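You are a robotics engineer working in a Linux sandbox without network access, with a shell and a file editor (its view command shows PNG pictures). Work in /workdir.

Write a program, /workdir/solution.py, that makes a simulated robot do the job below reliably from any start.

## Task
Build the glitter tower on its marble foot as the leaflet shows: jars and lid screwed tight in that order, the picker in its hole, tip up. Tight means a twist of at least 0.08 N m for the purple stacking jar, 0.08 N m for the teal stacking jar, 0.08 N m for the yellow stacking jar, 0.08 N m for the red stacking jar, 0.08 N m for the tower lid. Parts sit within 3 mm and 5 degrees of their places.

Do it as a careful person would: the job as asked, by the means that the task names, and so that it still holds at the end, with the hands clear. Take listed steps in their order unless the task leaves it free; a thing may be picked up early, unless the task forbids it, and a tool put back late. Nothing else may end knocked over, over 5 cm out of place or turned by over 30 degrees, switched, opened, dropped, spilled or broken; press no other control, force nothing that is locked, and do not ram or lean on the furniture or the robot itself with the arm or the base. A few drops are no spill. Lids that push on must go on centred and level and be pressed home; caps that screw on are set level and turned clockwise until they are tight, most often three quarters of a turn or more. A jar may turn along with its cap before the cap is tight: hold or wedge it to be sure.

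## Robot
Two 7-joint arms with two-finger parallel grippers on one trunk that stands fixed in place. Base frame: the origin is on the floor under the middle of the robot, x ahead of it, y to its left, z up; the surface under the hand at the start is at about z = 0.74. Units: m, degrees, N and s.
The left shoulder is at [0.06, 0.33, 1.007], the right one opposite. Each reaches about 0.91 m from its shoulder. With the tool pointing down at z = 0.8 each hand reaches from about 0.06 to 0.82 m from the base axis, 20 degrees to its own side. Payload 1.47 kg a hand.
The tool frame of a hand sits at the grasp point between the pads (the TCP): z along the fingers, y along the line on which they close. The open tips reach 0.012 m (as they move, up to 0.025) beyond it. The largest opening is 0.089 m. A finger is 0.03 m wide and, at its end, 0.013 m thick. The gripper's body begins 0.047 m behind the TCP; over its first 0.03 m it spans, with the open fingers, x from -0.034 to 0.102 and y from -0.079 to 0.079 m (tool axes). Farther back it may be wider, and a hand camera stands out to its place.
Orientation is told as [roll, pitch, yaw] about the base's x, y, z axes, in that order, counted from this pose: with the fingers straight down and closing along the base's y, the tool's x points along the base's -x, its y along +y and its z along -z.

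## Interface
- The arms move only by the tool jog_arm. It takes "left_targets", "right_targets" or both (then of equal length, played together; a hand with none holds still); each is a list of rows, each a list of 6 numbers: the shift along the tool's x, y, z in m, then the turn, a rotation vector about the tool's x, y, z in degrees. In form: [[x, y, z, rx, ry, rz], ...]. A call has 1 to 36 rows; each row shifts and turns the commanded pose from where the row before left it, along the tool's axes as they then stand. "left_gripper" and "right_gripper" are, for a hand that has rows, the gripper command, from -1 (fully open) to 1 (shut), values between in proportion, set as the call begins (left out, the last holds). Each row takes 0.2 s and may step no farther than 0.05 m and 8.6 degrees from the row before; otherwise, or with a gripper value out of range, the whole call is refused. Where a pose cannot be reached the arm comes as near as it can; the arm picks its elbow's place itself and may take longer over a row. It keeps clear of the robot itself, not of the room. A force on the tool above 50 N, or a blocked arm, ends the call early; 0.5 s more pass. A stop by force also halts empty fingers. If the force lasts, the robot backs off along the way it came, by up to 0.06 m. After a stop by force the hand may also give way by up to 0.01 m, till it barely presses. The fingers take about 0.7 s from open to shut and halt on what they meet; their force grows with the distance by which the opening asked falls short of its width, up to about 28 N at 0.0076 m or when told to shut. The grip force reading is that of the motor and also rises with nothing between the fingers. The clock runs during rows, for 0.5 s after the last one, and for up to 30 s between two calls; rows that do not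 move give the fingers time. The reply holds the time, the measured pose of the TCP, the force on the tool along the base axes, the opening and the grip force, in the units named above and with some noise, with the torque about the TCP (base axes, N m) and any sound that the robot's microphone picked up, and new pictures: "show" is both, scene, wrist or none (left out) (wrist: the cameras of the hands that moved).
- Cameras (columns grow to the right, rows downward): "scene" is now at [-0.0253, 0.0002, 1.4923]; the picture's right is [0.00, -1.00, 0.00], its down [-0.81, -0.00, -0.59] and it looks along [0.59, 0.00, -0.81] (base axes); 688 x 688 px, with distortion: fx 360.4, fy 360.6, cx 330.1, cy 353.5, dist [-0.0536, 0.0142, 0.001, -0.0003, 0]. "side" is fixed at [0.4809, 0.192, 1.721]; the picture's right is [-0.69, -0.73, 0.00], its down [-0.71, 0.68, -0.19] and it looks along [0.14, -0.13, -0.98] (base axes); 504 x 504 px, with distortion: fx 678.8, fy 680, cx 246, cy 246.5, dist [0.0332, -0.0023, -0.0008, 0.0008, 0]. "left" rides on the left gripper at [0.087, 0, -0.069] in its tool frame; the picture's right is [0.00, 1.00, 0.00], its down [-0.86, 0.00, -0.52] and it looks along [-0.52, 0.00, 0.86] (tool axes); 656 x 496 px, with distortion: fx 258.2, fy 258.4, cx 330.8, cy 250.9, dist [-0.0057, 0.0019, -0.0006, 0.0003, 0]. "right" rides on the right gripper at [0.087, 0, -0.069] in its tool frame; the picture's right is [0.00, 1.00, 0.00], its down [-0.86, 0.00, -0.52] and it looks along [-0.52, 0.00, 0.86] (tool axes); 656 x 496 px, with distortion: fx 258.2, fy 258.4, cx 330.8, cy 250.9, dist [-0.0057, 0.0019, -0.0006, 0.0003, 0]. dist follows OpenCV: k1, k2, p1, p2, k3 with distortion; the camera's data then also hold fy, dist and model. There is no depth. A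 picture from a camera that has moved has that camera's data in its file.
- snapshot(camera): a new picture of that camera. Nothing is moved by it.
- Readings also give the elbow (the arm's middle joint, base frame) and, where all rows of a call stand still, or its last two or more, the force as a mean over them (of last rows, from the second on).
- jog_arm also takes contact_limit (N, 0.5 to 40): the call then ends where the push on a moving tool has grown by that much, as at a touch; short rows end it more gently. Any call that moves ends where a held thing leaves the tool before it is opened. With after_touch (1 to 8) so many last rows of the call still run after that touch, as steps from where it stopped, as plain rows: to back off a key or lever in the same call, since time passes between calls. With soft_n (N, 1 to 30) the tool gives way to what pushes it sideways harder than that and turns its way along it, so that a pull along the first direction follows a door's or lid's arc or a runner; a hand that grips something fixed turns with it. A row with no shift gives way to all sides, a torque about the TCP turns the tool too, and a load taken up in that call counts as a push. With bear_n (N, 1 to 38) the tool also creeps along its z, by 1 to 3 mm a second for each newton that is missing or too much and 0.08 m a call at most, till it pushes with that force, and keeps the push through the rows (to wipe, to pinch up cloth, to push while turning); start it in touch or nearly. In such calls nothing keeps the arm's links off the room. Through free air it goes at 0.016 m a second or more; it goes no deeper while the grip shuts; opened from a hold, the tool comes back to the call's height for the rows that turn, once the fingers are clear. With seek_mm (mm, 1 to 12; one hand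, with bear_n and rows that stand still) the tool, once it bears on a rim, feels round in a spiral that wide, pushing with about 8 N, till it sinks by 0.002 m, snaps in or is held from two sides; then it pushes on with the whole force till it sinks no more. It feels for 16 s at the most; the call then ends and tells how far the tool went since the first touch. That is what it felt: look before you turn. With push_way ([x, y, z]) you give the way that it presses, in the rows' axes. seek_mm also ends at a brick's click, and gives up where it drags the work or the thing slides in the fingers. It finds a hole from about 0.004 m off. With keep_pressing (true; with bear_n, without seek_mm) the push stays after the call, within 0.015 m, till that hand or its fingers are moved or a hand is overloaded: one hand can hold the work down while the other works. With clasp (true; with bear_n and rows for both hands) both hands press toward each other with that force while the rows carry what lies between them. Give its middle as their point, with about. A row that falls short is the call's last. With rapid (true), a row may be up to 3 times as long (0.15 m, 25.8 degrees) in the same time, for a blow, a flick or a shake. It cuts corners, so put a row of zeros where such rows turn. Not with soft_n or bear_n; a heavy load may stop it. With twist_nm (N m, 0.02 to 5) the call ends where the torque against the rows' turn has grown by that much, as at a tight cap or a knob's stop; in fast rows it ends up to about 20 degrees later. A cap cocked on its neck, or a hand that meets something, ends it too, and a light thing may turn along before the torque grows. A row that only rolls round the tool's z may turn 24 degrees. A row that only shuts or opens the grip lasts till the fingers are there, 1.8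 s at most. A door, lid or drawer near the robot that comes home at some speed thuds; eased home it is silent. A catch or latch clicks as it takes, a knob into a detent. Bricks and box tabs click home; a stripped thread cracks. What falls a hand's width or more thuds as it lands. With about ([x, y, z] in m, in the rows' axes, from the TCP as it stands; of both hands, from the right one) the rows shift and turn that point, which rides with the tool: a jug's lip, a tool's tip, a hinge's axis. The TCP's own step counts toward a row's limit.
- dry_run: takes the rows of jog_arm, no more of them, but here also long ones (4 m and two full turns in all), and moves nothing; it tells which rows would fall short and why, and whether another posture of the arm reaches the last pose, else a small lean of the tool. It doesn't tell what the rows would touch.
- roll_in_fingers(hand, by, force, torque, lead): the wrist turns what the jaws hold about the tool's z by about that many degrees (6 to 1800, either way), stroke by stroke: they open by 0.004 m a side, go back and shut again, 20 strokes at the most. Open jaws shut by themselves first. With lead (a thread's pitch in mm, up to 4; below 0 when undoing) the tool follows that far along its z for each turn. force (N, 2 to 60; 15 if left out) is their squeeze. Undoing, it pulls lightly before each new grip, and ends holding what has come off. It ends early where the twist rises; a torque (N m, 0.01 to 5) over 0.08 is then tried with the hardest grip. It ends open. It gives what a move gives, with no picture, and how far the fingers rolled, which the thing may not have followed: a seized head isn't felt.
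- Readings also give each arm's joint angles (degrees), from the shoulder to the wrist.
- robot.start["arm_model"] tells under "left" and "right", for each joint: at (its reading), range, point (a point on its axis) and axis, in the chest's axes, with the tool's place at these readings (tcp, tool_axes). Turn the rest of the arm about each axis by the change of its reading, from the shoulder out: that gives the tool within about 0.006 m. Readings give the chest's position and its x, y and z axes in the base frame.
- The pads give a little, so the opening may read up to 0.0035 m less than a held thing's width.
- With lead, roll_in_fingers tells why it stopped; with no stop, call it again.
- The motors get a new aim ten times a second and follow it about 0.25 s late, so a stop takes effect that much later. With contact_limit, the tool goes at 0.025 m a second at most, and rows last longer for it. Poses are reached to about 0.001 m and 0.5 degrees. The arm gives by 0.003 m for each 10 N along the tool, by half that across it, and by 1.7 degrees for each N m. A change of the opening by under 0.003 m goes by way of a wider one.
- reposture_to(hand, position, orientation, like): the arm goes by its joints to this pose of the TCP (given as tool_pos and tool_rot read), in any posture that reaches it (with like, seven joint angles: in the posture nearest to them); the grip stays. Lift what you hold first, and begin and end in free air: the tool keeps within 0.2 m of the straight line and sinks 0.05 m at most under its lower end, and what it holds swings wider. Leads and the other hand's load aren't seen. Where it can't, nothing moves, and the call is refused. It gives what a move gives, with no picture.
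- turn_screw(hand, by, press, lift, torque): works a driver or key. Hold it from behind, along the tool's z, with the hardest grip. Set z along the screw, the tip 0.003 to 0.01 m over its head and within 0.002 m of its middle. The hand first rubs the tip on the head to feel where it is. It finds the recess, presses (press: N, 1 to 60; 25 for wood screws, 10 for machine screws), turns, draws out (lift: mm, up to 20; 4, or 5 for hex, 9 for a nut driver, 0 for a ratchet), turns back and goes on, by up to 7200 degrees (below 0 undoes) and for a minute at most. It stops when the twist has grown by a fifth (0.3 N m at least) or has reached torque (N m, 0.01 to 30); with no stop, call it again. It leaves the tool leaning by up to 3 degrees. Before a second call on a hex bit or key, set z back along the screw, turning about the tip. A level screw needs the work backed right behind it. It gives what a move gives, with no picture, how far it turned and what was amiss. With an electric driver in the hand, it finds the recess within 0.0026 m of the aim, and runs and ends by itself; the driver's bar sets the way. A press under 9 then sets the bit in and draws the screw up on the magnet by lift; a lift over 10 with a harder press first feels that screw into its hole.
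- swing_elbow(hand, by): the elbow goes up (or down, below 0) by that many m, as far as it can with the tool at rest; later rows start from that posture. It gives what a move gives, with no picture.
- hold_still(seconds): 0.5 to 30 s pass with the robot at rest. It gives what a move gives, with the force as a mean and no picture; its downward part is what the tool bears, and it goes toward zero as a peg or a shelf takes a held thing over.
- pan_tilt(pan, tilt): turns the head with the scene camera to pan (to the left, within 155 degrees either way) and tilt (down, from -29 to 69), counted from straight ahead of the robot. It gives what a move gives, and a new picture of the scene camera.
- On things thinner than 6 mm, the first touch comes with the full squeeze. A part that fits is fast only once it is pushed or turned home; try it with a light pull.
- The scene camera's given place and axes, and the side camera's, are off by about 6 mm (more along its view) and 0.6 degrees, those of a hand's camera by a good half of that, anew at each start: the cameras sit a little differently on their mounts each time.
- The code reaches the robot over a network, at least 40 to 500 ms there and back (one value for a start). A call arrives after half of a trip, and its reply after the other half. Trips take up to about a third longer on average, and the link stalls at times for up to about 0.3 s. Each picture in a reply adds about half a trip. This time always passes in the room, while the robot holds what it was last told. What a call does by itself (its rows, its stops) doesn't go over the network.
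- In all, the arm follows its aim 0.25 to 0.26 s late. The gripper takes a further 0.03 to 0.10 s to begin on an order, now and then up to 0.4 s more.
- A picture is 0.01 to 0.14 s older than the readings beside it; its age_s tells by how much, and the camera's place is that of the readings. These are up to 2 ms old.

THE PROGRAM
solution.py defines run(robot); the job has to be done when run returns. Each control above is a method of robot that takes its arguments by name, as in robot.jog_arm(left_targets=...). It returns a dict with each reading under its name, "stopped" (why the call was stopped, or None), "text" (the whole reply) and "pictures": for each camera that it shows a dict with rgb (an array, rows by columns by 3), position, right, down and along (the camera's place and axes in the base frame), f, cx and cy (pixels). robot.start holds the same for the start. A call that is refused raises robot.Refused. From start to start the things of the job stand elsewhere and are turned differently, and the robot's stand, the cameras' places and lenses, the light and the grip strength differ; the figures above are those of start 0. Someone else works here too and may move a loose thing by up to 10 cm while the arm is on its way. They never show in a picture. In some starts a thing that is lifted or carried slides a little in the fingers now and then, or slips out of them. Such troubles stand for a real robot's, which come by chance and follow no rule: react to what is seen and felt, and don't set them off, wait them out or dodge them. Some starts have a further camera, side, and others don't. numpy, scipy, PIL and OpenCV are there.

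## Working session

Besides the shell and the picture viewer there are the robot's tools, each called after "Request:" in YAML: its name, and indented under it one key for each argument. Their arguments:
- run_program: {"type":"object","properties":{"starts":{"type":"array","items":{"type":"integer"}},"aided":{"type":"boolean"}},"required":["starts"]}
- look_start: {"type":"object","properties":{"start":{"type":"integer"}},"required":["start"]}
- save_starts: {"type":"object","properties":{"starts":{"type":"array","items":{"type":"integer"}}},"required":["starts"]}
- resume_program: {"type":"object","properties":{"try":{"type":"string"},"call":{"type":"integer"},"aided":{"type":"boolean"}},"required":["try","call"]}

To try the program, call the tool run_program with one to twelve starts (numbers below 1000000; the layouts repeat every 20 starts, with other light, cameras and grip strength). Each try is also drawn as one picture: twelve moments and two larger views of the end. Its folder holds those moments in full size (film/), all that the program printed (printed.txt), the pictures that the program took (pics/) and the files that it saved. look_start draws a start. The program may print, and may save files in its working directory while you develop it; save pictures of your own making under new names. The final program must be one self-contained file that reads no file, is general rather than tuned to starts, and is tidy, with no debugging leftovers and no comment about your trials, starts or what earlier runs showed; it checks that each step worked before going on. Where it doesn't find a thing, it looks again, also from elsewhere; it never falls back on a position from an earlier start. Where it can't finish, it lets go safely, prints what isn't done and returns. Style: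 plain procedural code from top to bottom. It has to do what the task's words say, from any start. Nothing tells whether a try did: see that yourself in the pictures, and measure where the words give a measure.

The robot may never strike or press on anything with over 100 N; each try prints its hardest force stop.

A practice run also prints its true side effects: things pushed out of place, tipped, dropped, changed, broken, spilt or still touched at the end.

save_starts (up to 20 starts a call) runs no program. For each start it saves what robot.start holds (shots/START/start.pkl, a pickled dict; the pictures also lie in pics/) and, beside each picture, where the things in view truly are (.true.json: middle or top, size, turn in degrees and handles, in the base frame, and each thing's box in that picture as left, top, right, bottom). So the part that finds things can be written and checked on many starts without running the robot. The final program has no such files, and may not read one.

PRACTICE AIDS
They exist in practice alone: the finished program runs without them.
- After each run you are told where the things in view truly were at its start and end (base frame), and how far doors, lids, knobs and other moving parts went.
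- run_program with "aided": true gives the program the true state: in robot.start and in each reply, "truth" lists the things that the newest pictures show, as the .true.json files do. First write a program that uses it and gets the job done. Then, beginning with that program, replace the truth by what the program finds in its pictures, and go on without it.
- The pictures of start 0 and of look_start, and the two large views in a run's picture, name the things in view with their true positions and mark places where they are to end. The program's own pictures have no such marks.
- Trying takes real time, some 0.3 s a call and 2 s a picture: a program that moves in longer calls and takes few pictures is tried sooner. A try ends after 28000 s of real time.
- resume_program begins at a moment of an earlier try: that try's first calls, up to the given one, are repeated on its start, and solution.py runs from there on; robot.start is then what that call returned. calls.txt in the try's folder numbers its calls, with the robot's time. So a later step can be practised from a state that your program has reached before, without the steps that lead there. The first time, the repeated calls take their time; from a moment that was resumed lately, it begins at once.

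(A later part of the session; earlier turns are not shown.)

Request:
run_program:
  starts: [4012,4013,4014,4015,4016,4017,4018,4019,4020,4021,4022,4023]

```text
start 4012: the program ran to its end; ended at 600 s after 342 calls; force stops 0; side effects: none; picture: runs/040_start4012/film.png
truly, at the start (base frame, m): marble foot middle [0.659, 0.269, 0.751], turned 163.0 degrees; black stacking jar middle [0.708, 0.114, 0.756], turned 130.0 degrees; gem picker middle [0.595, -0.075, 0.758], turned -135.0 degrees; purple stacking jar middle [0.769, 0.018, 0.756], turned -25.0 degrees; teal stacking jar middle [0.579, -0.177, 0.756], turned 86.0 degrees; yellow stacking jar middle [0.562, 0.197, 0.756], turned 62.0 degrees; red stacking jar middle [0.502, 0.055, 0.756], turned 31.0 degrees; tower lid middle [0.87, 0.19, 0.747], turned -30.0 degrees; picker rest middle [0.588, -0.068, 0.749], turned -135.0 degrees
truly, at the end (base frame, m): marble foot middle [0.659, 0.269, 0.751], turned 163.0 degrees; black stacking jar middle [0.678, 0.263, 0.769], turned 103.0 degrees; gem picker middle [0.618, 0.282, 0.802], turned 141.0 degrees; purple stacking jar middle [0.678, 0.263, 0.795], turned 135.0 degrees; teal stacking jar middle [0.678, 0.263, 0.821], turned -82.0 degrees; yellow stacking jar middle [0.678, 0.263, 0.848], turned -119.0 degrees; red stacking jar middle [0.678, 0.263, 0.874], turned -140.0 degrees; tower lid middle [0.678, 0.263, 0.891], turned 149.0 degrees
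Done: the tower is screwed together and the picker stands in its hole.

start 4013: the program ran to its end; ended at 586 s after 304 calls; force stops 0; side effects: none; picture: runs/040_start4013/film.png
truly, at the start (base frame, m): marble foot middle [0.533, 0.099, 0.751], turned -25.0 degrees; black stacking jar middle [0.67, 0.352, 0.756], turned -94.0 degrees; gem picker middle [0.452, -0.04, 0.758], turned -148.0 degrees; purple stacking jar middle [0.753, 0.264, 0.756], turned 4.0 degrees; teal stacking jar middle [0.659, 0.05, 0.756], turned -153.0 degrees; yellow stacking jar middle [0.696, -0.01, 0.756], turned 101.0 degrees; red stacking jar middle [0.656, 0.207, 0.756], turned -123.0 degrees; tower lid middle [0.894, 0.247, 0.747], turned 84.0 degrees; picker rest middle [0.447, -0.032, 0.749], turned -148.0 degrees
truly, at the end (base frame, m): marble foot middle [0.534, 0.098, 0.751], turned -25.0 degrees; black stacking jar middle [0.516, 0.106, 0.769], turned -163.0 degrees; gem picker middle [0.572, 0.08, 0.802], turned -25.0 degrees; purple stacking jar middle [0.516, 0.106, 0.795], turned 124.0 degrees; teal stacking jar middle [0.516, 0.106, 0.821], turned -3.0 degrees; yellow stacking jar middle [0.516, 0.106, 0.848], turned -87.0 degrees; red stacking jar middle [0.516, 0.106, 0.874], turned 30.0 degrees; tower lid middle [0.516, 0.106, 0.891], turned -123.0 degrees
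Done: the tower is screwed together and the picker stands in its hole.

start 4014: the program ran to its end; ended at 525 s after 311 calls; force stops 0; side effects: none; picture: runs/040_start4014/film.png
truly, at the start (base frame, m): marble foot middle [0.578, 0.118, 0.751], turned -47.0 degrees; black stacking jar middle [0.649, -0.09, 0.756], turned -53.0 degrees; gem picker middle [0.491, -0.106, 0.758], turned -170.0 degrees; purple stacking jar middle [0.709, 0.13, 0.756], turned 20.0 degrees; teal stacking jar middle [0.477, 0.098, 0.756], turned -151.0 degrees; yellow stacking jar middle [0.667, 0.026, 0.756], turned -27.0 degrees; red stacking jar middle [0.773, 0.216, 0.756], turned 123.0 degrees; tower lid middle [0.686, 0.229, 0.747], turned -117.0 degrees; picker rest middle [0.489, -0.097, 0.749], turned -170.0 degrees; glitter tower leaflet middle [0.855, -0.144, 0.873], turned -142.0 degrees
truly, at the end (base frame, m): marble foot middle [0.579, 0.118, 0.751], turned -47.0 degrees; black stacking jar middle [0.566, 0.132, 0.769], turned -71.0 degrees; gem picker middle [0.608, 0.087, 0.802], turned -47.0 degrees; purple stacking jar middle [0.566, 0.132, 0.795], turned -176.0 degrees; teal stacking jar middle [0.566, 0.132, 0.821], turned 40.0 degrees; yellow stacking jar middle [0.566, 0.132, 0.848], turned 141.0 degrees; red stacking jar middle [0.566, 0.132, 0.874], turned -81.0 degrees; tower lid middle [0.566, 0.132, 0.891], turned 51.0 degrees
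Done: the tower is screwed together and the picker stands in its hole.

start 4015: the program ran to its end; ended at 681 s after 414 calls; force stops 0; side effects: none; picture: runs/040_start4015/film.png
truly, at the start (base frame, m): marble foot middle [0.673, 0.186, 0.751], turned -120.0 degrees; black stacking jar middle [0.673, -0.072, 0.756], turned -55.0 degrees; gem picker middle [0.512, 0.046, 0.758], turned -107.0 degrees; purple stacking jar middle [0.761, 0.064, 0.756], turned -109.0 degrees; teal stacking jar middle [0.597, 0.248, 0.756], turned 40.0 degrees; yellow stacking jar middle [0.719, 0.335, 0.756], turned -153.0 degrees; red stacking jar middle [0.505, -0.139, 0.756], turned 99.0 degrees; tower lid middle [0.875, 0.198, 0.747], turned -92.0 degrees; picker rest middle [0.503, 0.049, 0.749], turned -107.0 degrees
truly, at the end (base frame, m): marble foot middle [0.675, 0.186, 0.751], turned -121.0 degrees; black stacking jar middle [0.685, 0.203, 0.769], turned -66.0 degrees; gem picker middle [0.653, 0.15, 0.802], turned -120.0 degrees; purple stacking jar middle [0.685, 0.203, 0.795], turned 0.0 degrees; teal stacking jar middle [0.685, 0.203, 0.821], turned -107.0 degrees; yellow stacking jar middle [0.685, 0.203, 0.848], turned -9.0 degrees; red stacking jar middle [0.685, 0.203, 0.874], turned -68.0 degrees; tower lid middle [0.685, 0.203, 0.891], turned 83.0 degrees
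truly, parts that move: light switch rocker turns from -7 (shut) to 7 (open) degrees: 7 at the start, 7 to 7 on the way, 7 at the end
Done: the tower is screwed together and the picker stands in its hole.

start 4016: the program ran to its end; ended at 678 s after 354 calls; force stops 0; side effects: none; picture: runs/040_start4016/film.png
truly, at the start (base frame, m): marble foot middle [0.671, 0.08, 0.751], turned 152.0 degrees; black stacking jar middle [0.519, -0.075, 0.756], turned -87.0 degrees; gem picker middle [0.496, -0.204, 0.758], turned -162.0 degrees; purple stacking jar middle [0.463, 0.043, 0.756], turned -119.0 degrees; teal stacking jar middle [0.382, -0.186, 0.756], turned -34.0 degrees; yellow stacking jar middle [0.78, 0.005, 0.756], turned 51.0 degrees; red stacking jar middle [0.634, -0.064, 0.756], turned -64.0 degrees; tower lid middle [0.829, 0.109, 0.747], turned -142.0 degrees; picker rest middle [0.493, -0.195, 0.749], turned -162.0 degrees
truly, at the end (base frame, m): marble foot middle [0.654, 0.086, 0.751], turned 148.0 degrees; black stacking jar middle [0.671, 0.075, 0.769], turned -100.0 degrees; gem picker middle [0.618, 0.108, 0.802], turned 123.0 degrees; purple stacking jar middle [0.671, 0.075, 0.795], turned 42.0 degrees; teal stacking jar middle [0.671, 0.075, 0.821], turned 154.0 degrees; yellow stacking jar middle [0.671, 0.075, 0.848], turned -160.0 degrees; red stacking jar middle [0.671, 0.075, 0.874], turned 119.0 degrees; tower lid middle [0.671, 0.075, 0.891], turned 27.0 degrees
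Done: the tower is screwed together and the picker stands in its hole.

start 4017: the program ran to its end; ended at 796 s after 377 calls; force stops 0; side effects: none; picture: runs/040_start4017/film.png
truly, at the start (base frame, m): marble foot middle [0.578, 0.028, 0.751], turned 110.0 degrees; black stacking jar middle [0.648, -0.193, 0.756], turned -42.0 degrees; gem picker middle [0.552, -0.175, 0.758], turned -141.0 degrees; purple stacking jar middle [0.64, -0.096, 0.756], turned -42.0 degrees; teal stacking jar middle [0.701, 0.107, 0.756], turned -100.0 degrees; yellow stacking jar middle [0.479, -0.089, 0.756], turned 136.0 degrees; red stacking jar middle [0.534, -0.249, 0.756], turned 125.0 degrees; tower lid middle [0.818, 0.035, 0.747], turned -147.0 degrees; picker rest middle [0.546, -0.167, 0.749], turned -141.0 degrees
truly, at the end (base frame, m): marble foot middle [0.579, 0.028, 0.751], turned 110.0 degrees; black stacking jar middle [0.586, 0.009, 0.769], turned -56.0 degrees; gem picker middle [0.564, 0.068, 0.802], turned 110.0 degrees; purple stacking jar middle [0.586, 0.009, 0.795], turned 109.0 degrees; teal stacking jar middle [0.586, 0.009, 0.821], turned 37.0 degrees; yellow stacking jar middle [0.586, 0.009, 0.848], turned 51.0 degrees; red stacking jar middle [0.586, 0.009, 0.874], turned -26.0 degrees; tower lid middle [0.586, 0.009, 0.891], turned 39.0 degrees
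Done: the tower is screwed together and the picker stands in its hole.

start 4018: the program ran to its end; ended at 546 s after 335 calls; force stops 0; side effects: none; picture: runs/040_start4018/film.png
truly, at the start (base frame, m): marble foot middle [0.488, 0.048, 0.751], turned -104.0 degrees; black stacking jar middle [0.561, -0.216, 0.756], turned 43.0 degrees; gem picker middle [0.38, -0.123, 0.758], turned -120.0 degrees; purple stacking jar middle [0.556, -0.088, 0.756], turned 67.0 degrees; teal stacking jar middle [0.617, 0.132, 0.756], turned 117.0 degrees; yellow stacking jar middle [0.611, -0.038, 0.756], turned 168.0 degrees; red stacking jar middle [0.814, 0.152, 0.756], turned -57.0 degrees; tower lid middle [0.597, 0.219, 0.747], turned -158.0 degrees; picker rest middle [0.372, -0.118, 0.749], turned -120.0 degrees
truly, at the end (base frame, m): marble foot middle [0.488, 0.047, 0.751], turned -104.0 degrees; black stacking jar middle [0.494, 0.067, 0.769], turned -11.0 degrees; gem picker middle [0.478, 0.007, 0.802], turned -104.0 degrees; purple stacking jar middle [0.494, 0.067, 0.795], turned 168.0 degrees; teal stacking jar middle [0.494, 0.067, 0.821], turned -111.0 degrees; yellow stacking jar middle [0.494, 0.067, 0.848], turned -36.0 degrees; red stacking jar middle [0.494, 0.067, 0.874], turned 84.0 degrees; tower lid middle [0.494, 0.067, 0.891], turned -3.0 degrees
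Done: the tower is screwed together and the picker stands in its hole.

start 4019: the program ran to its end; ended at 654 s after 352 calls; force stops 0; side effects: none; picture: runs/040_start4019/film.png
truly, at the start (base frame, m): marble foot middle [0.517, 0.194, 0.751], turned -29.0 degrees; black stacking jar middle [0.456, 0.022, 0.756], turned -176.0 degrees; gem picker middle [0.557, -0.099, 0.758], turned -120.0 degrees; purple stacking jar middle [0.79, 0.067, 0.756], turned 94.0 degrees; teal stacking jar middle [0.589, -0.02, 0.756], turned -87.0 degrees; yellow stacking jar middle [0.649, 0.262, 0.756], turned -148.0 degrees; red stacking jar middle [0.618, 0.055, 0.756], turned 148.0 degrees; tower lid middle [0.667, 0.103, 0.747], turned 172.0 degrees; picker rest middle [0.549, -0.094, 0.749], turned -120.0 degrees
truly, at the end (base frame, m): marble foot middle [0.519, 0.194, 0.751], turned -29.0 degrees; black stacking jar middle [0.502, 0.203, 0.769], turned 173.0 degrees; gem picker middle [0.556, 0.173, 0.802], turned -28.0 degrees; purple stacking jar middle [0.502, 0.203, 0.795], turned -153.0 degrees; teal stacking jar middle [0.502, 0.203, 0.821], turned 90.0 degrees; yellow stacking jar middle [0.502, 0.203, 0.848], turned 6.0 degrees; red stacking jar middle [0.502, 0.203, 0.874], turned -3.0 degrees; tower lid middle [0.502, 0.203, 0.891], turned -4.0 degrees
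Done: the tower is screwed together and the picker stands in its hole.

start 4020: the program ran to its end; ended at 674 s after 402 calls; force stops 0; side effects: none; picture: runs/040_start4020/film.png
truly, at the start (base frame, m): marble foot middle [0.586, 0.036, 0.751], turned 107.0 degrees; black stacking jar middle [0.666, -0.049, 0.756], turned 24.0 degrees; gem picker middle [0.56, -0.111, 0.758], turned -147.0 degrees; purple stacking jar middle [0.574, 0.21, 0.756], turned -135.0 degrees; teal stacking jar middle [0.463, -0.042, 0.756], turned -117.0 degrees; yellow stacking jar middle [0.672, 0.194, 0.756], turned -79.0 degrees; red stacking jar middle [0.409, 0.018, 0.756], turned -154.0 degrees; tower lid middle [0.825, 0.184, 0.747], turned 106.0 degrees; picker rest middle [0.555, -0.103, 0.749], turned -147.0 degrees; light switch rocker middle [0.66, -0.519, 1.193], turned to 7.0 degrees (shut -7.0, open 7.0)
truly, at the end (base frame, m): marble foot middle [0.587, 0.036, 0.751], turned 108.0 degrees; black stacking jar middle [0.593, 0.016, 0.769], turned -22.0 degrees; gem picker middle [0.574, 0.076, 0.802], turned 108.0 degrees; purple stacking jar middle [0.593, 0.016, 0.795], turned -3.0 degrees; teal stacking jar middle [0.593, 0.016, 0.821], turned 144.0 degrees; yellow stacking jar middle [0.593, 0.016, 0.848], turned 67.0 degrees; red stacking jar middle [0.593, 0.016, 0.874], turned 63.0 degrees; tower lid middle [0.593, 0.016, 0.891], turned -67.0 degrees
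truly, parts that move: light switch rocker turns from -7 (shut) to 7 (open) degrees: 7 at the start, 7 to 7 on the way, 7 at the end
Done: the tower is screwed together and the picker stands in its hole.

start 4021: the program ran to its end; ended at 607 s after 351 calls; force stops 0; side effects: none; picture: runs/040_start4021/film.png
truly, at the start (base frame, m): marble foot middle [0.651, 0.267, 0.751], turned -94.0 degrees; black stacking jar middle [0.628, 0.108, 0.756], turned -130.0 degrees; gem picker middle [0.574, -0.018, 0.758], turned -135.0 degrees; purple stacking jar middle [0.804, 0.311, 0.756], turned 145.0 degrees; teal stacking jar middle [0.66, 0.029, 0.756], turned -38.0 degrees; yellow stacking jar middle [0.832, 0.212, 0.756], turned 3.0 degrees; red stacking jar middle [0.442, 0.024, 0.756], turned 85.0 degrees; tower lid middle [0.514, 0.181, 0.747], turned -93.0 degrees; picker rest middle [0.567, -0.011, 0.749], turned -135.0 degrees
truly, at the end (base frame, m): marble foot middle [0.651, 0.267, 0.751], turned -94.0 degrees; black stacking jar middle [0.653, 0.287, 0.769], turned -157.0 degrees; gem picker middle [0.648, 0.226, 0.802], turned -94.0 degrees; purple stacking jar middle [0.653, 0.287, 0.795], turned -88.0 degrees; teal stacking jar middle [0.653, 0.287, 0.821], turned 123.0 degrees; yellow stacking jar middle [0.653, 0.287, 0.848], turned 162.0 degrees; red stacking jar middle [0.653, 0.287, 0.874], turned -77.0 degrees; tower lid middle [0.653, 0.287, 0.891], turned 103.0 degrees
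Done: the tower is screwed together and the picker stands in its hole.

start 4022: the program ran to its end; ended at 600 s after 340 calls; force stops 0; side effects: none; picture: runs/040_start4022/film.png
truly, at the start (base frame, m): marble foot middle [0.583, -0.011, 0.751], turned -171.0 degrees; black stacking jar middle [0.405, 0.012, 0.756], turned -11.0 degrees; gem picker middle [0.436, -0.172, 0.758], turned -143.0 degrees; purple stacking jar middle [0.645, 0.106, 0.756], turned -44.0 degrees; teal stacking jar middle [0.565, -0.168, 0.756], turned 34.0 degrees; yellow stacking jar middle [0.518, 0.146, 0.756], turned 74.0 degrees; red stacking jar middle [0.651, -0.138, 0.756], turned -95.0 degrees; tower lid middle [0.708, 0.147, 0.747], turned -173.0 degrees; picker rest middle [0.43, -0.164, 0.749], turned -143.0 degrees; light switch rocker middle [0.66, -0.59, 1.193], turned to 7.0 degrees (shut -7.0, open 7.0); glitter tower leaflet middle [0.86, -0.195, 0.873], turned -136.0 degrees
truly, at the end (base frame, m): marble foot middle [0.584, -0.011, 0.751], turned -171.0 degrees; black stacking jar middle [0.605, -0.008, 0.769], turned -34.0 degrees; gem picker middle [0.542, -0.018, 0.802], turned -171.0 degrees; purple stacking jar middle [0.605, -0.008, 0.795], turned 122.0 degrees; teal stacking jar middle [0.605, -0.008, 0.821], turned -161.0 degrees; yellow stacking jar middle [0.605, -0.008, 0.848], turned -136.0 degrees; red stacking jar middle [0.605, -0.008, 0.874], turned 93.0 degrees; tower lid middle [0.605, -0.008, 0.891], turned -12.0 degrees
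truly, parts that move: light switch rocker turns from -7 (shut) to 7 (open) degrees: 7 at the start, 7 to 7 on the way, 7 at the end
Done: the tower is screwed together and the picker stands in its hole.

start 4023: the program ran to its end; ended at 648 s after 334 calls; force stops 0; side effects: none; picture: runs/040_start4023/film.png
truly, at the start (base frame, m): marble foot middle [0.56, 0.029, 0.751], turned 128.0 degrees; black stacking jar middle [0.757, 0.073, 0.756], turned -124.0 degrees; gem picker middle [0.489, -0.119, 0.758], turned -126.0 degrees; purple stacking jar middle [0.743, 0.334, 0.756], turned -78.0 degrees; teal stacking jar middle [0.465, 0.156, 0.756], turned -28.0 degrees; yellow stacking jar middle [0.648, -0.04, 0.756], turned 118.0 degrees; red stacking jar middle [0.39, -0.075, 0.756], turned -58.0 degrees; tower lid middle [0.7, 0.124, 0.747], turned 104.0 degrees; picker rest middle [0.481, -0.114, 0.749], turned -126.0 degrees; glitter tower leaflet middle [0.819, -0.155, 0.873], turned -144.0 degrees
truly, at the end (base frame, m): marble foot middle [0.561, 0.029, 0.751], turned 128.0 degrees; black stacking jar middle [0.573, 0.012, 0.769], turned -164.0 degrees; gem picker middle [0.535, 0.062, 0.802], turned 115.0 degrees; purple stacking jar middle [0.573, 0.012, 0.795], turned 41.0 degrees; teal stacking jar middle [0.573, 0.012, 0.821], turned 124.0 degrees; yellow stacking jar middle [0.573, 0.012, 0.848], turned -75.0 degrees; red stacking jar middle [0.573, 0.012, 0.874], turned -174.0 degrees; tower lid middle [0.573, 0.012, 0.891], turned -102.0 degrees
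Done: the tower is screwed together and the picker stands in its hole.
```

```bash
cd /workdir && sed -n 420,800p solution.py
```

```text
    """How well the views show a jar or the lid lying in any way near a point; its middle; and the direction to its top."""
    radius, above, outward, upward, width, coloured = np.repeat(LID_RINGS if name == "lid" else JAR_RINGS, 16, axis=0).T
    around = np.tile(CIRCLE[::3], (len(radius) // 16, 1))
    fields = [np.dstack([mask, 1 - np.maximum(mask, view["green"])]).astype(np.float32) for view, mask in zip(views, masks)]
    random, middles, axes = np.random.default_rng(0), np.array([guess]), np.zeros((1, 3))
    for spread in np.geomspace(1, 0.04, 12):
        parents = random.integers(len(middles), size=600)
        middles, axes = middles[parents] + random.normal(0, 0.012 * spread, (600, 3)), axes[parents] + random.normal(0, 0.8 * spread, (600, 3))
        axes *= random.choice([-1, 1], (600, 1)) / np.linalg.norm(axes, axis=1, keepdims=True)
        over_foot = part_distance("foot", parts["foot"], middles[:, :2]) < 0.01
        middles[:, 2] = np.maximum(middles[:, 2] * over_foot, TABLE - 0.0005 + extent(name, axes[:, 2]))
        radial = circle_about(axes, around)
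        points = middles[:, None] + 0.001 * (radius[:, None] * radial + above[:, None] * axes[:, None])
        normals = outward[:, None] * radial + upward[:, None] * axes[:, None]
        scores = []
        for view, field in zip(views, fields):
            rays = camera_frame(view)[0] - middles
            rays /= np.linalg.norm(rays, axis=1, keepdims=True)
            weights = np.maximum(np.einsum("nkj,nj->nk", normals, rays), 0) ** 2 * radius * width
            seen = sample(view, field, points)
            colour = (weights * seen[..., 0]) @ coloured / (weights @ coloured + 60)
            white = ((weights * seen[..., 1]) @ (1 - coloured) + 1) / (weights @ (1 - coloured) + 1)
            beside = circle_about(rays, CIRCLE[::3])
            halo = middles[:, None] + beside * (0.002 + extent(name, np.einsum("nkj,nj->nk", beside, axes)))[..., None]
            scores.append((colour + 0.1) * white * (1 - sample(view, field, halo)[..., 0].mean(1)) ** 2)
        buried = ((part_distance("foot", parts["foot"], points[..., :2]) < -0.002) & (points[..., 2] < FOOT_TOP - 0.002)
                  & (np.linalg.norm(points[..., :2] - on_foot(SOCKET_X), axis=-1) > RADIUS + 0.003))
        score = np.sort(scores, axis=0).T @ [0.2, 0.5, 0.3] / (1 + 15 * buried.mean(1))  # it may be hidden in one view
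        best = np.argsort(-score)[:25]
        middles, axes = middles[best], axes[best]
    return score[best[0]], middles[0], axes[0]


def find_fallen(views, name):
    """The middle of a jar or the lid that lies in any way on the table, foot or tower, and the direction to its top; or None."""
    bottoms = [place for place in (find_round(view, "bottom") for view in views) if place is not None and name != "lid"]
    for one, other in combinations(bottoms, 2):
        if gap(one, other) < 0.004 and room_at(one[:2]) > 0.015 and all(gap(one, place) > 0.03 for place in parts.values()):
            return lift(one[:2], TABLE + JAR_HEIGHT / 2), np.array([0, 0, -1.0])
    masks, guesses = [band_mask(view, name) for view in views], likely_spots(views, name)[:5]
    guesses += [lift(on_foot(SOCKET_X), tower_top(len(built)) + 0.01)] if built else []
    score, middle, axis = max((fit_fallen(views, masks, name, guess) for guess in guesses), key=lambda fit: fit[0], default=(0, None, None))
    if score < 0.45:
        return None
    if name == "lid" and abs(axis[2]) > 0.85:
        middle[2] += LID_HEIGHT / 2 - extent(name, axis[2])
        upside_down = sum(hollow(view, middle, middle[2] + LID_HEIGHT / 2) for view in views) >= 2
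        axis = np.array([0, 0, -1.0 if upside_down else 1.0])
    return middle, axis


def find_fallen_picker(views, near):
    """The middle of the picker's shaft and the way from there to one end, from the space that has its colour in all views; or None."""
    plane = grid(np.repeat(near[:2], 2) + [-0.16, 0.16, -0.16, 0.16], 0.002)
    cells = np.array([lift(plane, z) for z in np.arange(TABLE - 0.006, TABLE + 0.1, 0.002)])
    flat = cells.reshape(-1, *cells.shape[2:])
    orange = np.array([sample(view, colour_mask(view, "picker"), flat) > 0.4 for view in views])
    hidden = np.array([behind_tower(view, flat) for view in views])
    seen = (orange | hidden).all(0) & ((orange & ~hidden).sum(0) >= 2)
    possible = (room_at(plane) > -0.015) & (map_at(cv2.erode(maps["top"], np.ones((5, 5))), plane) > 0)
    labels, count = ndimage.label(seen.reshape(cells.shape[:3]) & possible, np.ones((3, 3, 3)))
    sizes = np.bincount(labels.ravel())
    for label in sorted(range(1, count + 1), key=lambda label: -sizes[label])[:3]:
        points = cells[labels == label]
        if len(points) < 200:
            break
        middle = points.mean(0)
        _, spread, directions = np.linalg.svd(points - middle, full_matrices=False)
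        half = np.percentile((points - middle) @ directions[0], 95)
        if spread[0] > 2 * spread[1] and half < 0.052:
            return middle, directions[0] * half
    return None


def calibrate(views):
    """Correct each camera's mount so that its sightings of the jars agree with all others; gives whether there were enough."""
    cameras = sorted({view["camera"] for view in views})
    marks, newest, sightings = [], {}, []
    for view in views:
        eye, axes = camera_frame(view)
        for name in STACK[:-1]:
            place = find_round(view, name)
            if place is None:
                continue
            if name not in newest or gap(place, marks[newest[name]]) > 0.04:
                newest[name] = len(marks)
                marks.append(place[:2])
            ray = (lift(place[:2], TABLE + JAR_HEIGHT - 0.0005) - eye) @ axes
            sightings.append((cameras.index(view["camera"]), newest[name], view["place"], view["axes"], ray[:2] / ray[2]))
    if len(sightings) < 8:
        return False
    camera, mark, places, axes, rays = (np.array(column) for column in zip(*sightings))

    def misses(x):
        fixes, points = x[:6 * len(cameras)].reshape(-1, 6), x[6 * len(cameras):].reshape(-1, 2)
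        local = np.einsum("ni,nij->nj", lift(points[mark], TABLE + JAR_HEIGHT - 0.0005) - places, axes) - fixes[camera, :3]
        local = Rotation.from_rotvec(fixes[camera, 3:]).apply(local, inverse=True)
        return np.r_[((local[:, :2] / local[:, 2:] - rays) / 0.0007).ravel(), (fixes / np.repeat([0.006, 0.012], 3)).ravel()]

    solution = least_squares(misses, np.r_[np.zeros(6 * len(cameras)), np.ravel(marks)], loss="soft_l1", x_scale=0.001).x
    mounts.update(zip(cameras, solution[:6 * len(cameras)].reshape(-1, 6)))
    return True


# ---------------------------------------------------------------- free room
MAP_STEP = 0.005
MAP = grid(AREA, MAP_STEP)


def part_distance(name, place, xy):
    """Distance on the table's plane from points to a part (the picker with its rest)."""
    local = turned(xy - place[:2], -place[2])
    if name == "foot":
        return box_distance(local, FOOT_HALF)
    if name == "picker":
        return box_distance(local - [0.057, 0], [0.058, 0.016])
    return np.linalg.norm(local, axis=-1) - RADIUS


def update_maps(view):
    """Note the bare table in a view. What stands on it or behind it, and is no part of the job, is an obstacle."""
    table = maps.setdefault("table", np.zeros(MAP.shape[:2], np.uint8))
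    table |= cv2.morphologyEx((sample(view, view["green"], lift(MAP, TABLE)) > 0.6).astype(np.uint8), cv2.MORPH_OPEN, np.ones((5, 5)))
    known = table.copy()
    for name, place in parts.items():
        known |= part_distance(name, place, MAP) < 0.025
    _, labels, stats, _ = cv2.connectedComponentsWithStats(known)
    outline = cv2.findNonZero((labels == 1 + stats[1:, cv2.CC_STAT_AREA].argmax()).astype(np.uint8))
    behind_robot = np.int32([[[0, -40]], [[MAP.shape[1], -40]]])
    top, top_and_front = (cv2.fillConvexPoly(np.zeros_like(known), cv2.convexHull(points), 1)
                          for points in (outline, np.vstack([outline, behind_robot])))
    free = cv2.morphologyEx(known | (top_and_front - top), cv2.MORPH_CLOSE, np.ones((5, 5)))
    maps["top"] = top
    maps["room"] = MAP_STEP * (cv2.distanceTransform(free, cv2.DIST_L2, 5) - cv2.distanceTransform(1 - free, cv2.DIST_L2, 5))


def map_at(values, xy):
    cell = np.clip(np.round((xy - MAP[0, 0]) / MAP_STEP).astype(int), 0, np.array(MAP.shape[:2]) - 1)
    return values[cell[..., 0], cell[..., 1]]


def room_at(xy):
    return map_at(maps["room"], xy)


def observe(view):
    """Update all loose parts that a view shows, and give their names."""
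    found = {name: find(view, name) for name in ["picker"] + STACK[len(built):] + ([] if built else ["foot"])}
    found = {name: place for name, place in found.items() if place is not None}
    parts.update(found)
    update_maps(view)
    return set(found)


def gripper_points(opening):
    """Points on the fingers, their links, the body, the camera and the wrist, in the tool's frame."""
    half = opening / 2
    boxes = [(0.015, -0.015, half + 0.013, half, 0.024, 0), (0.015, -0.015, half + 0.022, half, 0, -0.02),
             (0.02, -0.02, half + 0.035, half, -0.02, -0.07), (0.036, -0.036, 0.05, 0, -0.047, -0.15),
             (0.105, 0.036, 0.03, 0, -0.047, -0.1), (0.045, -0.045, 0.045, 0, -0.15, -0.2), (0.05, -0.13, 0.06, 0, -0.2, -0.29)]
    points = np.vstack([np.stack(np.meshgrid(*(np.linspace(a, b, 2 + int((a - b) / 0.015)) for a, b in zip(box[::2], box[1::2]))), -1).reshape(-1, 3)
                        for box in boxes])
    return np.vstack([points, points * [1, -1, 1]])


def clearance(pose, shape, ignore=None, levels=None):
    """The least distance from the gripper at a pose to the parts, a tower of so many levels and all else on the table."""
    points = pose[:3] + shape @ tool_axes(pose).T
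    xy, z = points[:, :2], points[:, 2]
    least = np.min(room_at(xy) + 0.4 * np.maximum(z - TABLE - 0.03, 0))  # the leaflet leans back
    solids = [(part_distance(name, place, xy), FOOT_TOP if name in ("foot", "picker") else TABLE + height(name))
              for name, place in parts.items() if name != ignore]
    levels = len(built) if levels is None else levels
    if levels and ignore != "tower":
        solids.append((np.linalg.norm(xy - on_foot(SOCKET_X), axis=1) - RADIUS, tower_top(levels)))
    for beside, top in solids:
        least = min(least, np.min(np.where((beside > 0) & (z > top), np.hypot(beside, z - top), np.maximum(beside, z - top))))
    return least


# ---------------------------------------------------------------- moving
def tool_axes(pose):
    return Rotation.from_euler("xyz", pose[3:], degrees=True).as_matrix() * [-1, 1, -1]


def tool(hand):
    return np.array([*state[hand + "_tool_pos"], *state[hand + "_tool_rot"]], float)


def at_height(pose, z):
    return np.array([pose[0], pose[1], z, *pose[3:]])


def bearing(hand, xy):
    return np.degrees(np.arctan2(xy[1] - SHOULDER[hand][1], xy[0] - SHOULDER[hand][0]))


def wrist_roll(hand, pose):
    """The last joint's angle at a pose; it is zero with the hand's camera turned away from the shoulder."""
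    return wrap(SIDE[hand] * (pose[5] - bearing(hand, pose)) - 175)


def stretch(hand, pose):
    """Distance from shoulder to wrist at a pose; the straight arm spans 0.649 m."""
    local = (SHOULDER[hand] - pose[:3]) @ tool_axes(pose) + [0, 0, 0.247]
    return np.hypot(np.hypot(local[0], local[1]) - 0.076, local[2])


def within_reach(hand, pose):
    pose = np.array(pose, float)
    while stretch(hand, pose) > 0.641:
        pose[:2] -= 0.002 * unit(np.radians(bearing(hand, pose)))
    return pose


def aim(hand):
    """The commanded pose. The arm comes to rest up to a millimetre from it, so it is reckoned rather than read."""
    return aims[hand][0].copy() if hand in aims else tool(hand)


def miss(hand, goal):
    """How far the tool is from a pose, a degree counting as a millimetre."""
    error = np.array(goal, float) - tool(hand)
    return max(np.linalg.norm(error[:3]), np.linalg.norm(wrap(error[3:])) / 1000)


def jog(hand, rows, opening=None, **options):
    """Play rows, in as many calls as they need; gives why they were stopped, or None."""
    if opening is not None:
        options[hand + "_gripper"] = 1 - 2 * opening / FULL_OPENING
    for first in range(0, len(rows), 36):
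        state.update(robot.jog_arm(**{hand + "_targets": rows[first:first + 36]}, **options))
        if state["stopped"]:
            break
    if "bear_n" in options:
        aims.pop(hand, None)
    return state["stopped"]


def yaw_change(hand, goal):
    """The turn to a pose's yaw, the way round that the last joint allows."""
    start = aim(hand)
    joint = state[hand + "_joint angles"][6] - SIDE[hand] * (bearing(hand, goal) - bearing(hand, start))
    return min(wrap(goal[5] - start[5]) + np.array([-360, 0, 360]), key=lambda turn: abs(joint + SIDE[hand] * turn))


def move(hand, goal, step=0.03, **options):
    """Go straight to a pose, easing in and out; gives why it was stopped, or None."""
    start = aim(hand)
    change = np.array(goal, float) - start
    change[3:] = wrap(change[3:])
    if abs(change[5]) > 20 or gap(start, goal) > 0.05:
        change[5] = yaw_change(hand, goal)
    count = int(max(np.linalg.norm(change[:3]) / step, np.linalg.norm(change[3:]) / 5.2)) + 1
    share = np.linspace(0, 1, count + 1)
    if "contact_limit" not in options:
        share = share * share * (3 - 2 * share)
    poses = start + share[:, None] * change
    rows = [[*map(float, (b[:3] - a[:3]) @ tool_axes(a)), *map(float, Rotation.from_matrix(tool_axes(a).T @ tool_axes(b)).as_rotvec(degrees=True))]
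            for a, b in zip(poses, poses[1:])]
    stopped = jog(hand, rows, **options)
    reached, doubt = poses[-1], aims.pop(hand, (None, np.ones(6)))[1]
    if stopped:
        reached = start + change * ((tool(hand) - start)[:3] @ change[:3]) / max(change[:3] @ change[:3], 1e-9)
    if miss(hand, reached) < 0.003:
        # Each reading in free air improves the reckoning; doubt counts in a reading's own variance.
        error = tool(hand) - reached
        error[3:] = wrap(error[3:])
        doubt = doubt + 0.01 + np.repeat([doubt[3] * np.sum(change[:3] ** 2) / 0.13 ** 2, 0], 3)
        gain = doubt / (doubt + 1) * (not stopped and np.linalg.norm(state[hand + "_contact_force"]) < 2)
        aims[hand] = (reached + gain * error, doubt * (1 - gain))
    return stopped


def roll(hand, degrees):
    """Turn the tool about its own axis, clockwise as seen from behind if above zero; gives why it was stopped, or None."""
    count, (pose, doubt) = int(abs(degrees) / 20) + 1, aims.pop(hand, (tool(hand), np.ones(6)))
    if not jog(hand, [[0, 0, 0, 0, 0, float(degrees) / count]] * count):
        axes = tool_axes(pose) @ Rotation.from_euler("z", degrees, degrees=True).as_matrix()
        aims[hand] = (np.r_[pose[:3], Rotation.from_matrix(axes * [-1, 1, -1]).as_euler("xyz", degrees=True)], doubt)
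    return state["stopped"]


def reposture(hand, pose, like=None):
    """Go to a pose by the joints, into the given posture or that with the elbow up."""
    like = like or [-SIDE[hand] * bearing(hand, pose), 15, 0, 110, 0, 65, wrist_roll(hand, pose)]
    aims.pop(hand, None)
    try:
        state.update(robot.reposture_to(hand=hand, position=[float(v) for v in pose[:3]],
                                        orientation=[float(v) for v in wrap(np.array(pose[3:], float))], like=[float(v) for v in like]))
    except robot.Refused:
        move(hand, pose)


def safe_height():
    return max(0.85, tower_top(len(built)) + (0.11 if built == STACK else 0.055))  # the picker sticks out farther


def rise(hand):
    """Go up till the hand and its load clear all the parts."""
    pose = aim(hand)
    if pose[2] < 0.81 and stretch(hand, at_height(pose, safe_height())) > 0.641 and move(hand, at_height(pose, 0.815)):
        return state["stopped"]
    return move(hand, within_reach(hand, at_height(pose, safe_height()))) if pose[2] < safe_height() - 0.005 else None


def parked(hand):
    return gap(tool(hand), PARK[hand]) < 0.02


def park(hand):
    if not parked(hand):
        rise(hand)
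        if tool(hand)[2] < 1.0:
            move(hand, within_reach(hand, at_height(tool(hand), 1.0)))
        reposture(hand, np.array(PARK[hand], float))


def carry(hand, goal):
    """Take a load low over the loose parts toward a pose, as far as there is room; gives why it was stopped, or None."""
    start, end = (within_reach(hand, at_height(pose, CARRY_HEIGHT)) for pose in (aim(hand), goal))
    path = start + np.linspace(0, 1, 40)[:, None] * np.r_[(end - start)[:5], yaw_change(hand, end)]
    shape = np.vstack([gripper_points(0), gripper_points(2 * RADIUS)])
    rooms = np.array([clearance(pose, shape) for pose in path])
    count = np.argmin(np.r_[rooms > np.clip(rooms[0] - 0.001, 0.004, 0.012), False])
    return move(hand, start) or move(hand, path[count - 1]) if count > 4 else None


def travel(hand, goal, opening=None):
    """Go to a pose over the top of all the parts, with the other arm out of the way; gives why it was stopped, or None."""
    park("right" if hand == "left" else "left")
    goal = within_reach(hand, goal)
    over = within_reach(hand, at_height(goal, max(goal[2], safe_height())))
    if parked(hand):
        reposture(hand, within_reach(hand, at_height(over, 1.02)))
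    elif loaded(hand) and built != STACK and tool(hand)[2] < CARRY_HEIGHT - 0.01 and carry(hand, goal):
        return state["stopped"]
    if miss(hand, goal) < 0.02 or miss(hand, at_height(goal, tool(hand)[2])) < 0.005:
        return move(hand, goal, opening=opening)
    if rise(hand):
        return state["stopped"]
    # The last joint turns quickly by itself, so it does most of a long turn beforehand.
    turn = yaw_change(hand, over) - (bearing(hand, over) - bearing(hand, aim(hand)))
    if abs(turn) > 45 and np.abs(aim(hand)[3:5]).max() < 2 and roll(hand, -turn) or move(hand, over, opening=opening):
        return state["stopped"]
    if miss(hand, over) > 0.008 or abs(state[hand + "_joint angles"][2]) > 70:
        reposture(hand, over)
    if miss(hand, over) > 0.008:
        return "the arm fell short"
    return move(hand, goal) if miss(hand, goal) > 0.003 else None


def grip(hand, opening):
    jog(hand, STILL * 3, opening)
    return state[hand + "_grip_width"]


def holding(hand, diameter):
    return -0.0045 < state[hand + "_grip_width"] - diameter < 0.002 and state[hand + "_gripper_force"] > 5


def loaded(hand):
    return state[hand + "_grip_width"] > 0.004 and state[hand + "_gripper_force"] > 5


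def lower(hand, z, force, step=0.0012):
    """Go down slowly till the hand touches or is at this height; gives whether it touched."""
    return bool(move(hand, at_height(aim(hand), z), step, contact_limit=force))


def release(hand, opening):
    """Take the push off the load, then open."""
    jog(hand, STILL * 4, bear_n=1)
    grip(hand, opening)


# ---------------------------------------------------------------- finding the parts
def overview():
    """The head's view of the whole table, with both arms out of the way."""
    for hand in ("right", "left"):
        park(hand)
```

```bash
cd /workdir && sed -n 800,1120p solution.py
```

```text
        park(hand)
    return make_view("scene", robot.pan_tilt(pan=6, tilt=48)["pictures"]["scene"])


def survey():
    """Look at the table with the head and both hands, correct the cameras' mounts and find every part."""
    views = [overview()]
    observe(views[0])
    for hand in ("right", "left"):
        jars = [parts[name] for name in STACK[:-1] if name in parts] or [np.array([0.55, 0.05])]
        spot = min(jars, key=lambda place: abs(gap(place, SHOULDER[hand]) - 0.6))
        for turn, back in ((60, 0), (140, 0.08), (220, 0), (300, 0.08)):
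            xy = spot[:2] - back * unit(np.radians(bearing(hand, spot)))
            travel(hand, [*xy, 0.89, 0, 0, bearing(hand, spot) + SIDE[hand] * turn], FULL_OPENING)
            views.append(look(hand))
    spots = list(SEARCH_SPOTS)
    while not calibrate(views):
        if not spots:
            raise Stuck("the jars were not found")
        views += look_around(spots.pop(0))
    maps.clear()
    parts.clear()
    for name in ["foot", "picker"] + STACK:
        places = [place for place in (find(view, name) for view in views) if place is not None]
        if places:
            ends = np.array([place[:2] + 0.1 * unit(place[2]) for place in places])
            apart = np.linalg.norm(ends[:, None] - ends, axis=2)
            parts[name] = places[np.flatnonzero(apart[apart.sum(1).argmin()] < 0.12)[-1]]  # the newest that agrees with most
    for view in views:
        update_maps(view)
    for name in ["foot", "picker"] + STACK:
        if name not in parts:
            search(name, SEARCH_SPOTS[0])


def look_around(xy):
    """Slanting views of a place from three sides."""
    hand = "left" if gap(xy, SHOULDER["left"]) < max(0.76, gap(xy, SHOULDER["right"])) else "right"
    views, shape = [], gripper_points(FULL_OPENING)
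    for turn in sorted((60, 180, 300), reverse=state[hand + "_joint angles"][6] > 0):
        yaw = bearing(hand, xy) + SIDE[hand] * turn
        poses = [within_reach(hand, [*(xy[:2] - back * unit(np.radians(yaw))), 0.95, 0, 0, yaw]) for back in (0.08, 0.04, 0, -0.04, -0.08)]
        travel(hand, max(poses, key=lambda pose: min(clearance(pose, shape), 0.005)), FULL_OPENING)
        views.append(look(hand))
    return views


def search(name, near):
    """Look for a part near a place, then all over the table. If it has fallen over, put it down properly."""
    spots, widened, laid = [near], False, np.zeros(3)
    for _ in range(16):
        parts.pop(name, None)
        if not spots and widened:
            break
        if not spots:
            spots, widened = likely_spots([overview()], name)[:3] + SEARCH_SPOTS, True
        spot = spots.pop(0)
        views = look_around(spot)
        heights = PICKER_HEIGHTS if name == "picker" else [None]
        places = [place for place in (find(view, name, z) for z in heights for view in views) if place is not None]
        pairs = [(one, other) for one, other in combinations(places, 2)
                 if gap(one, other) < 0.005 and np.cos(one[2] - other[2]) > 0.9 and np.array_equal(one[3:], other[3:])]
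        if pairs:
            parts[name] = min(pairs, key=lambda pair: gap(*pair))[1]
            observe(views[-1])
            return
        fallen = find_fallen(views, name) if name in STACK else find_fallen_picker(views, spot) if name == "picker" and built else None
        if fallen and gap(fallen[0], spot) > 0.06:
            spots.insert(0, fallen[0])
        elif fallen and name == "picker":
            spots.insert(0, relay_picker(*fallen))
        elif fallen:
            # On its side a part looks much the same both ways round, so the way it was laid down counts for more.
            middle, axis = fallen
            spot, laid = tumble(name, middle, -axis if abs(axis[2]) < 0.5 and axis @ laid < -0.5 else axis)
            spots.insert(0, spot)
        elif places and gap(places[-1], spot) > 0.06:
            spots.insert(0, places[-1])
    raise Stuck(f"the {name} part was not found in a state to be taken")


# ---------------------------------------------------------------- taking and moving parts
def finger_drop(pitch):
    """How far below the TCP the lowest corner of a nearly shut finger is."""
    return 0.024 * np.cos(np.radians(pitch)) + 0.015 * np.sin(np.radians(abs(pitch)))


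def fumbled(pose):
    """How often a grip has failed at this place with the fingers closing along much the same line."""
    return sum(gap(pose, other) < 0.01 and abs(wrap(2 * (pose[5] - other[5]))) < 50 for other in fumbles)


def best_pose(hand, xy, tips_z, pitches, opening, ignore, levels=None, wish=0):
    """The hand's pose over xy, with its fingertips at tips_z, that best keeps clear and at ease; and its clearance.

    The wish is for the last joint's angle.
    """
    shape, best = gripper_points(opening), (-np.inf, None, -1.0)
    for pitch, turn in product(pitches, range(-160, 161, 10)):
        pose = np.array([*xy[:2], tips_z + finger_drop(pitch), 0, pitch, bearing(hand, xy) + SIDE[hand] * (turn + 175)])
        reach = stretch(hand, at_height(pose, pose[2] + 0.045))
        if reach > 0.638 or pitch > 25 and abs(turn) > 40:
            continue
        room = clearance(pose, shape, ignore, levels)
        strain = 0.0002 * pitch + 0.00004 * abs(turn - wish) + 0.0003 * max(abs(turn) - 130, 0) + 0.2 * max(reach - 0.615, 0)
        merit = min(room, 0.02) + 2 * min(room, 0.008) - strain - 0.01 * fumbled(pose)
        if merit > best[0]:
            best = (merit, pose, room)
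    return best[1:]


def tips_above_bottom(name):
    return {"black": FOOT_TOP - SOCKET_FLOOR + 0.002, "lid": 0.003}.get(name, 0.005)


def grasp_pose(hand, name, pitches, levels=None):
    wish = STROKE_START if levels else 0
    return best_pose(hand, parts[name], TABLE + tips_above_bottom(name), pitches, JAR_OPENING, name, levels, wish)


def grasp(hand, name, pose, base):
    """Close the hand on an upright jar or lid that stands near a pose, at this height.

    Gives where its bottom's middle is in the tool's frame, or None.
    """
    move(hand, at_height(pose, pose[2] + 0.035))
    place = fit_round(look(hand), name, pose, base, 0.6)
    if place is None or gap(place, pose) > 0.003 or move(hand, np.r_[place[:2], pose[2:]], 0.004, contact_limit=6):
        return None
    grip(hand, 0)
    if not holding(hand, 2 * RADIUS):
        grip(hand, JAR_OPENING)
        return None
    pose = tool(hand)
    return (lift(place[:2], base) - pose[:3]) @ tool_axes(pose) * [1, 0, 1]


def take(hand, name, pose):
    """Grip a jar or the lid on the table. Gives where its bottom's middle is in the tool's frame, or None."""
    if travel(hand, at_height(pose, pose[2] + 0.045), JAR_OPENING):
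        fumbles.append(pose)
        return None
    if name not in observe(look(hand)):
        search(name, pose)
        return None
    if gap(parts[name], pose) > 0.012 or clearance(np.r_[parts[name][:2], pose[2:]], gripper_points(JAR_OPENING), name) < 0.001:
        return None
    held = grasp(hand, name, np.r_[parts[name][:2], pose[2:]], TABLE)
    if held is None:
        fumbles.append(pose)
    else:
        del parts[name]
    return held


def free_pose(hand, pitch, taker, margin):
    """The hand's pose over a bare place of the table, where the taker can get at a part straight from above."""
    bare = cv2.distanceTransform(maps["table"], cv2.DIST_L2, 5) * MAP_STEP
    for name, place in parts.items():
        bare = np.minimum(bare, part_distance(name, place, MAP))
    if built:
        bare = np.minimum(bare, np.linalg.norm(MAP - on_foot(SOCKET_X), axis=-1) - 0.065)
    reach = {side: np.linalg.norm(MAP - SHOULDER[side][:2], axis=-1) for side in SIDE}
    merit = np.minimum(bare, margin) - 0.03 * np.linalg.norm(MAP - tool(hand)[:2], axis=-1)
    merit[(reach[taker] > 0.66) | (np.minimum(reach[taker], reach[hand]) < 0.45) | (reach[hand] > 0.72)] = -1
    choices = [(-0.5, aim(hand))]
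    for _ in range(15):
        cell = np.unravel_index(merit.argmax(), merit.shape)
        pose, room = best_pose(hand, MAP[cell], TABLE + 0.003, [pitch], JAR_OPENING, None, wish=wrist_roll(hand, tool(hand)))
        choices.append((min(room, 0.012, bare[cell] - 0.03), pose))
        merit[np.linalg.norm(MAP - MAP[cell], axis=-1) < 0.035] = -1
    return max(choices, key=lambda choice: choice[0])[1]


def put_down(hand, pitch, taker="left", margin=0.07):
    """Put what the hand holds, if it still does, on a free place of the table. Gives where the hand let go."""
    for _ in range(3):
        if loaded(hand) and not travel(hand, at_height(free_pose(hand, pitch, taker, margin), TABLE + 0.055)):
            lower(hand, TABLE + 0.012, 3, 0.002)
            break
    pose = aim(hand)
    grip(hand, JAR_OPENING)
    move(hand, pose - np.r_[0.03 * tool_axes(pose)[:, 2], 0, 0, 0])
    return pose[:2] + 0.015 * tool_axes(pose)[:2, 2]


def tumble(name, middle, axis):
    """Take a fallen part across its axis, turn it toward upright by up to a quarter turn and put it on a free place.

    Gives where to look for it next, and how its axis should lie there.
    """
    opening, best = 0.066, (-np.inf, None, None, None)
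    shape, pitches = gripper_points(opening), np.arange(PITCH_RANGE[0], PITCH_RANGE[1] + 1, 10)
    for hand, pitch, turn, higher in product(SIDE, pitches[:-2], range(-160, 161, 10), (0, 0.006, 0.012)):
        pose = np.array([0, 0, 0, 0, pitch, bearing(hand, middle) + SIDE[hand] * (turn + 175)], float)
        askew = abs(axis @ tool_axes(pose)[:, 1])
        pose[:3] = middle - 0.008 * tool_axes(pose)[:, 2]
        pose[2] = max(pose[2], TABLE + 0.002 + finger_drop(pitch)) + higher
        if 0.3 < askew < 0.97 or stretch(hand, at_height(pose, pose[2] + 0.045)) > 0.638 or pitch > 25 and abs(turn) > 40:
            continue
        # The tilts at which it could be let go: best is upright, next best on its side, else it is only moved.
        lean = np.degrees(np.arctan2(-axis[:2] @ unit(np.radians(pose[5])), axis[2]))
        tilts = np.abs(wrap(lean + pitch - pitches))
        costs = np.minimum(np.where(tilts < 35, 0.2 * tilts, 99), np.where(np.abs(tilts - 90) < 15, 40 + np.abs(tilts - 90), 99))
        costs = (costs if askew < 0.3 else 99) + 0.01 * np.abs(pitches)
        room = clearance(pose, shape)
        strain = 20 * min(askew, 1 - askew) + 0.02 * abs(pitch) + 1000 * higher + 3 * (hand == "right")
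        merit = 500 * min(room, 0.012) - costs.min() - strain - 25 * fumbled(pose)
        if room > 0.002 and merit > best[0]:
            best = (merit, hand, pose, pitches[costs.argmin()])
    _, hand, pose, pitch = best
    if hand is None:
        raise Stuck(f"the fallen {name} part can't be reached")
    if travel(hand, at_height(pose, pose[2] + 0.045), opening) or move(hand, pose, 0.004, contact_limit=5):
        fumbles.append(pose)
        return middle, axis
    grip(hand, 0)
    return put_down(hand, pitch), tool_axes(tool(hand)) @ (axis @ tool_axes(pose))


def bring_near(name):
    """Move a part that the left hand can't take from above to a free place where it can."""
    for hand in ("left", "right"):
        pose, room = grasp_pose(hand, name, range(0, 46, 5))
        if room > 0.003:
            if take(hand, name, pose) is not None:
                put_aside(hand, name, pose[4])
            return
    raise Stuck(f"the {name} part can't be reached")


def put_aside(hand, name, pitch):
    """Stand the held part on a free place; if it has left the hand on the way, look for it."""
    spot = put_down(hand, pitch)
    if tool(hand)[2] < TABLE + 0.08:
        parts[name] = np.r_[spot, 0]
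    else:
        search(name, spot)


def foot_excess():
    """By how much the foot is too far off for the left arm to work on it from above."""
    return max(gap(on_foot(SOCKET_X), SHOULDER["left"]) - 0.68, gap(on_foot(HOLE_X), SHOULDER["left"]) - 0.70)


def bring_foot_near():
    """Hook the shut fingers into the socket and draw the foot closer, if the arm can't work on it from above."""
    for _ in range(6):
        socket, excess = on_foot(SOCKET_X), foot_excess()
        if excess <= 0:
            return
        pose, _ = best_pose("left", socket, FOOT_TOP - 0.006, range(20, 41, 5), 0, "tower")
        if pose is None:
            break
        pose[5] = bearing("left", socket) + 180
        travel("left", at_height(pose, pose[2] + 0.025), 0)
        if "foot" not in observe(look("left")):
            search("foot", socket)
        if gap(on_foot(SOCKET_X), socket) > 0.003:
            continue
        move("left", at_height(pose, pose[2] + 0.01))
        if lower("left", pose[2], 5):
            continue
        pull = unit(np.radians(pose[5])) * (excess + 0.032)
        move("left", np.r_[pose[:2] + pull, pose[2:]], 0.004, contact_limit=25)
        move("left", np.r_[tool("left")[:2] - 0.004 * unit(np.radians(pose[5])), pose[2:]])
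        rise("left")
        if "foot" not in observe(look("left")):
            search("foot", socket)
    raise Stuck("the foot is out of reach")


# ---------------------------------------------------------------- building
def turning_range(axis, z):
    """The yaws at which a clockwise stroke over the tower begins and ends."""
    shape = gripper_points(JAR_OPENING)
    yaws = bearing("left", axis) + 175 + np.arange(STROKE_START, -STROKE_START - 1, -15)
    rooms = np.array([clearance(np.array([*axis[:2], z, 0, 0, yaw]), shape, "tower") for yaw in yaws])
    free = np.r_[False, rooms >= min(0.004, np.median(rooms)), False]
    first, last = max(np.flatnonzero(free[1:] != free[:-1]).reshape(-1, 2), key=np.ptp)
    return yaws[first], yaws[last - 1]


def find_axis(view):
    """Correct the foot's place by the socket or the top of the tower; gives whether that was seen."""
    place = find_round(view, built[-1], seat(len(built) - 1), on_foot(SOCKET_X)) if built else find(view, "foot")
    if place is None:
        return False
    if not built:
        parts["foot"] = place
        place = find_socket(view)
    parts["foot"][:2] += place[:2] - on_foot(SOCKET_X)
    return True


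def feel_in(pose, step, deepest, force, entered):
    """Lower the load from a pose till it touches, then from a little to each side, till it has entered."""
    for probe in PROBES:
        above = pose + np.r_[tool_axes(pose)[:, :2] @ probe * step, 0, 0, 0]
        if miss("left", above) > 0.001:
            move("left", above, 0.012)
        touched = lower("left", deepest, force)
        if touched and loaded("left") and entered():
            return True
        move("left", at_height(aim("left"), pose[2]), 0.012)
        if not touched or not loaded("left"):
            break
    return False


def twist(degrees, **options):
    """Turn the held part; gives whether the torque ended that."""
    count = int(abs(degrees) / 15) + 1
    aims.pop("left", None)
    return "torque" in (jog("left", STILL * 2 + [[0, 0, 0, 0, 0, float(degrees) / count]] * count, **options) or "")


def sinks_by_thread(degrees):
    """Turn the held part under a light push; gives whether it went down or up as on a thread."""
    start = tool("left")[2]
    twist(degrees, bear_n=8, twist_nm=0.3)
```

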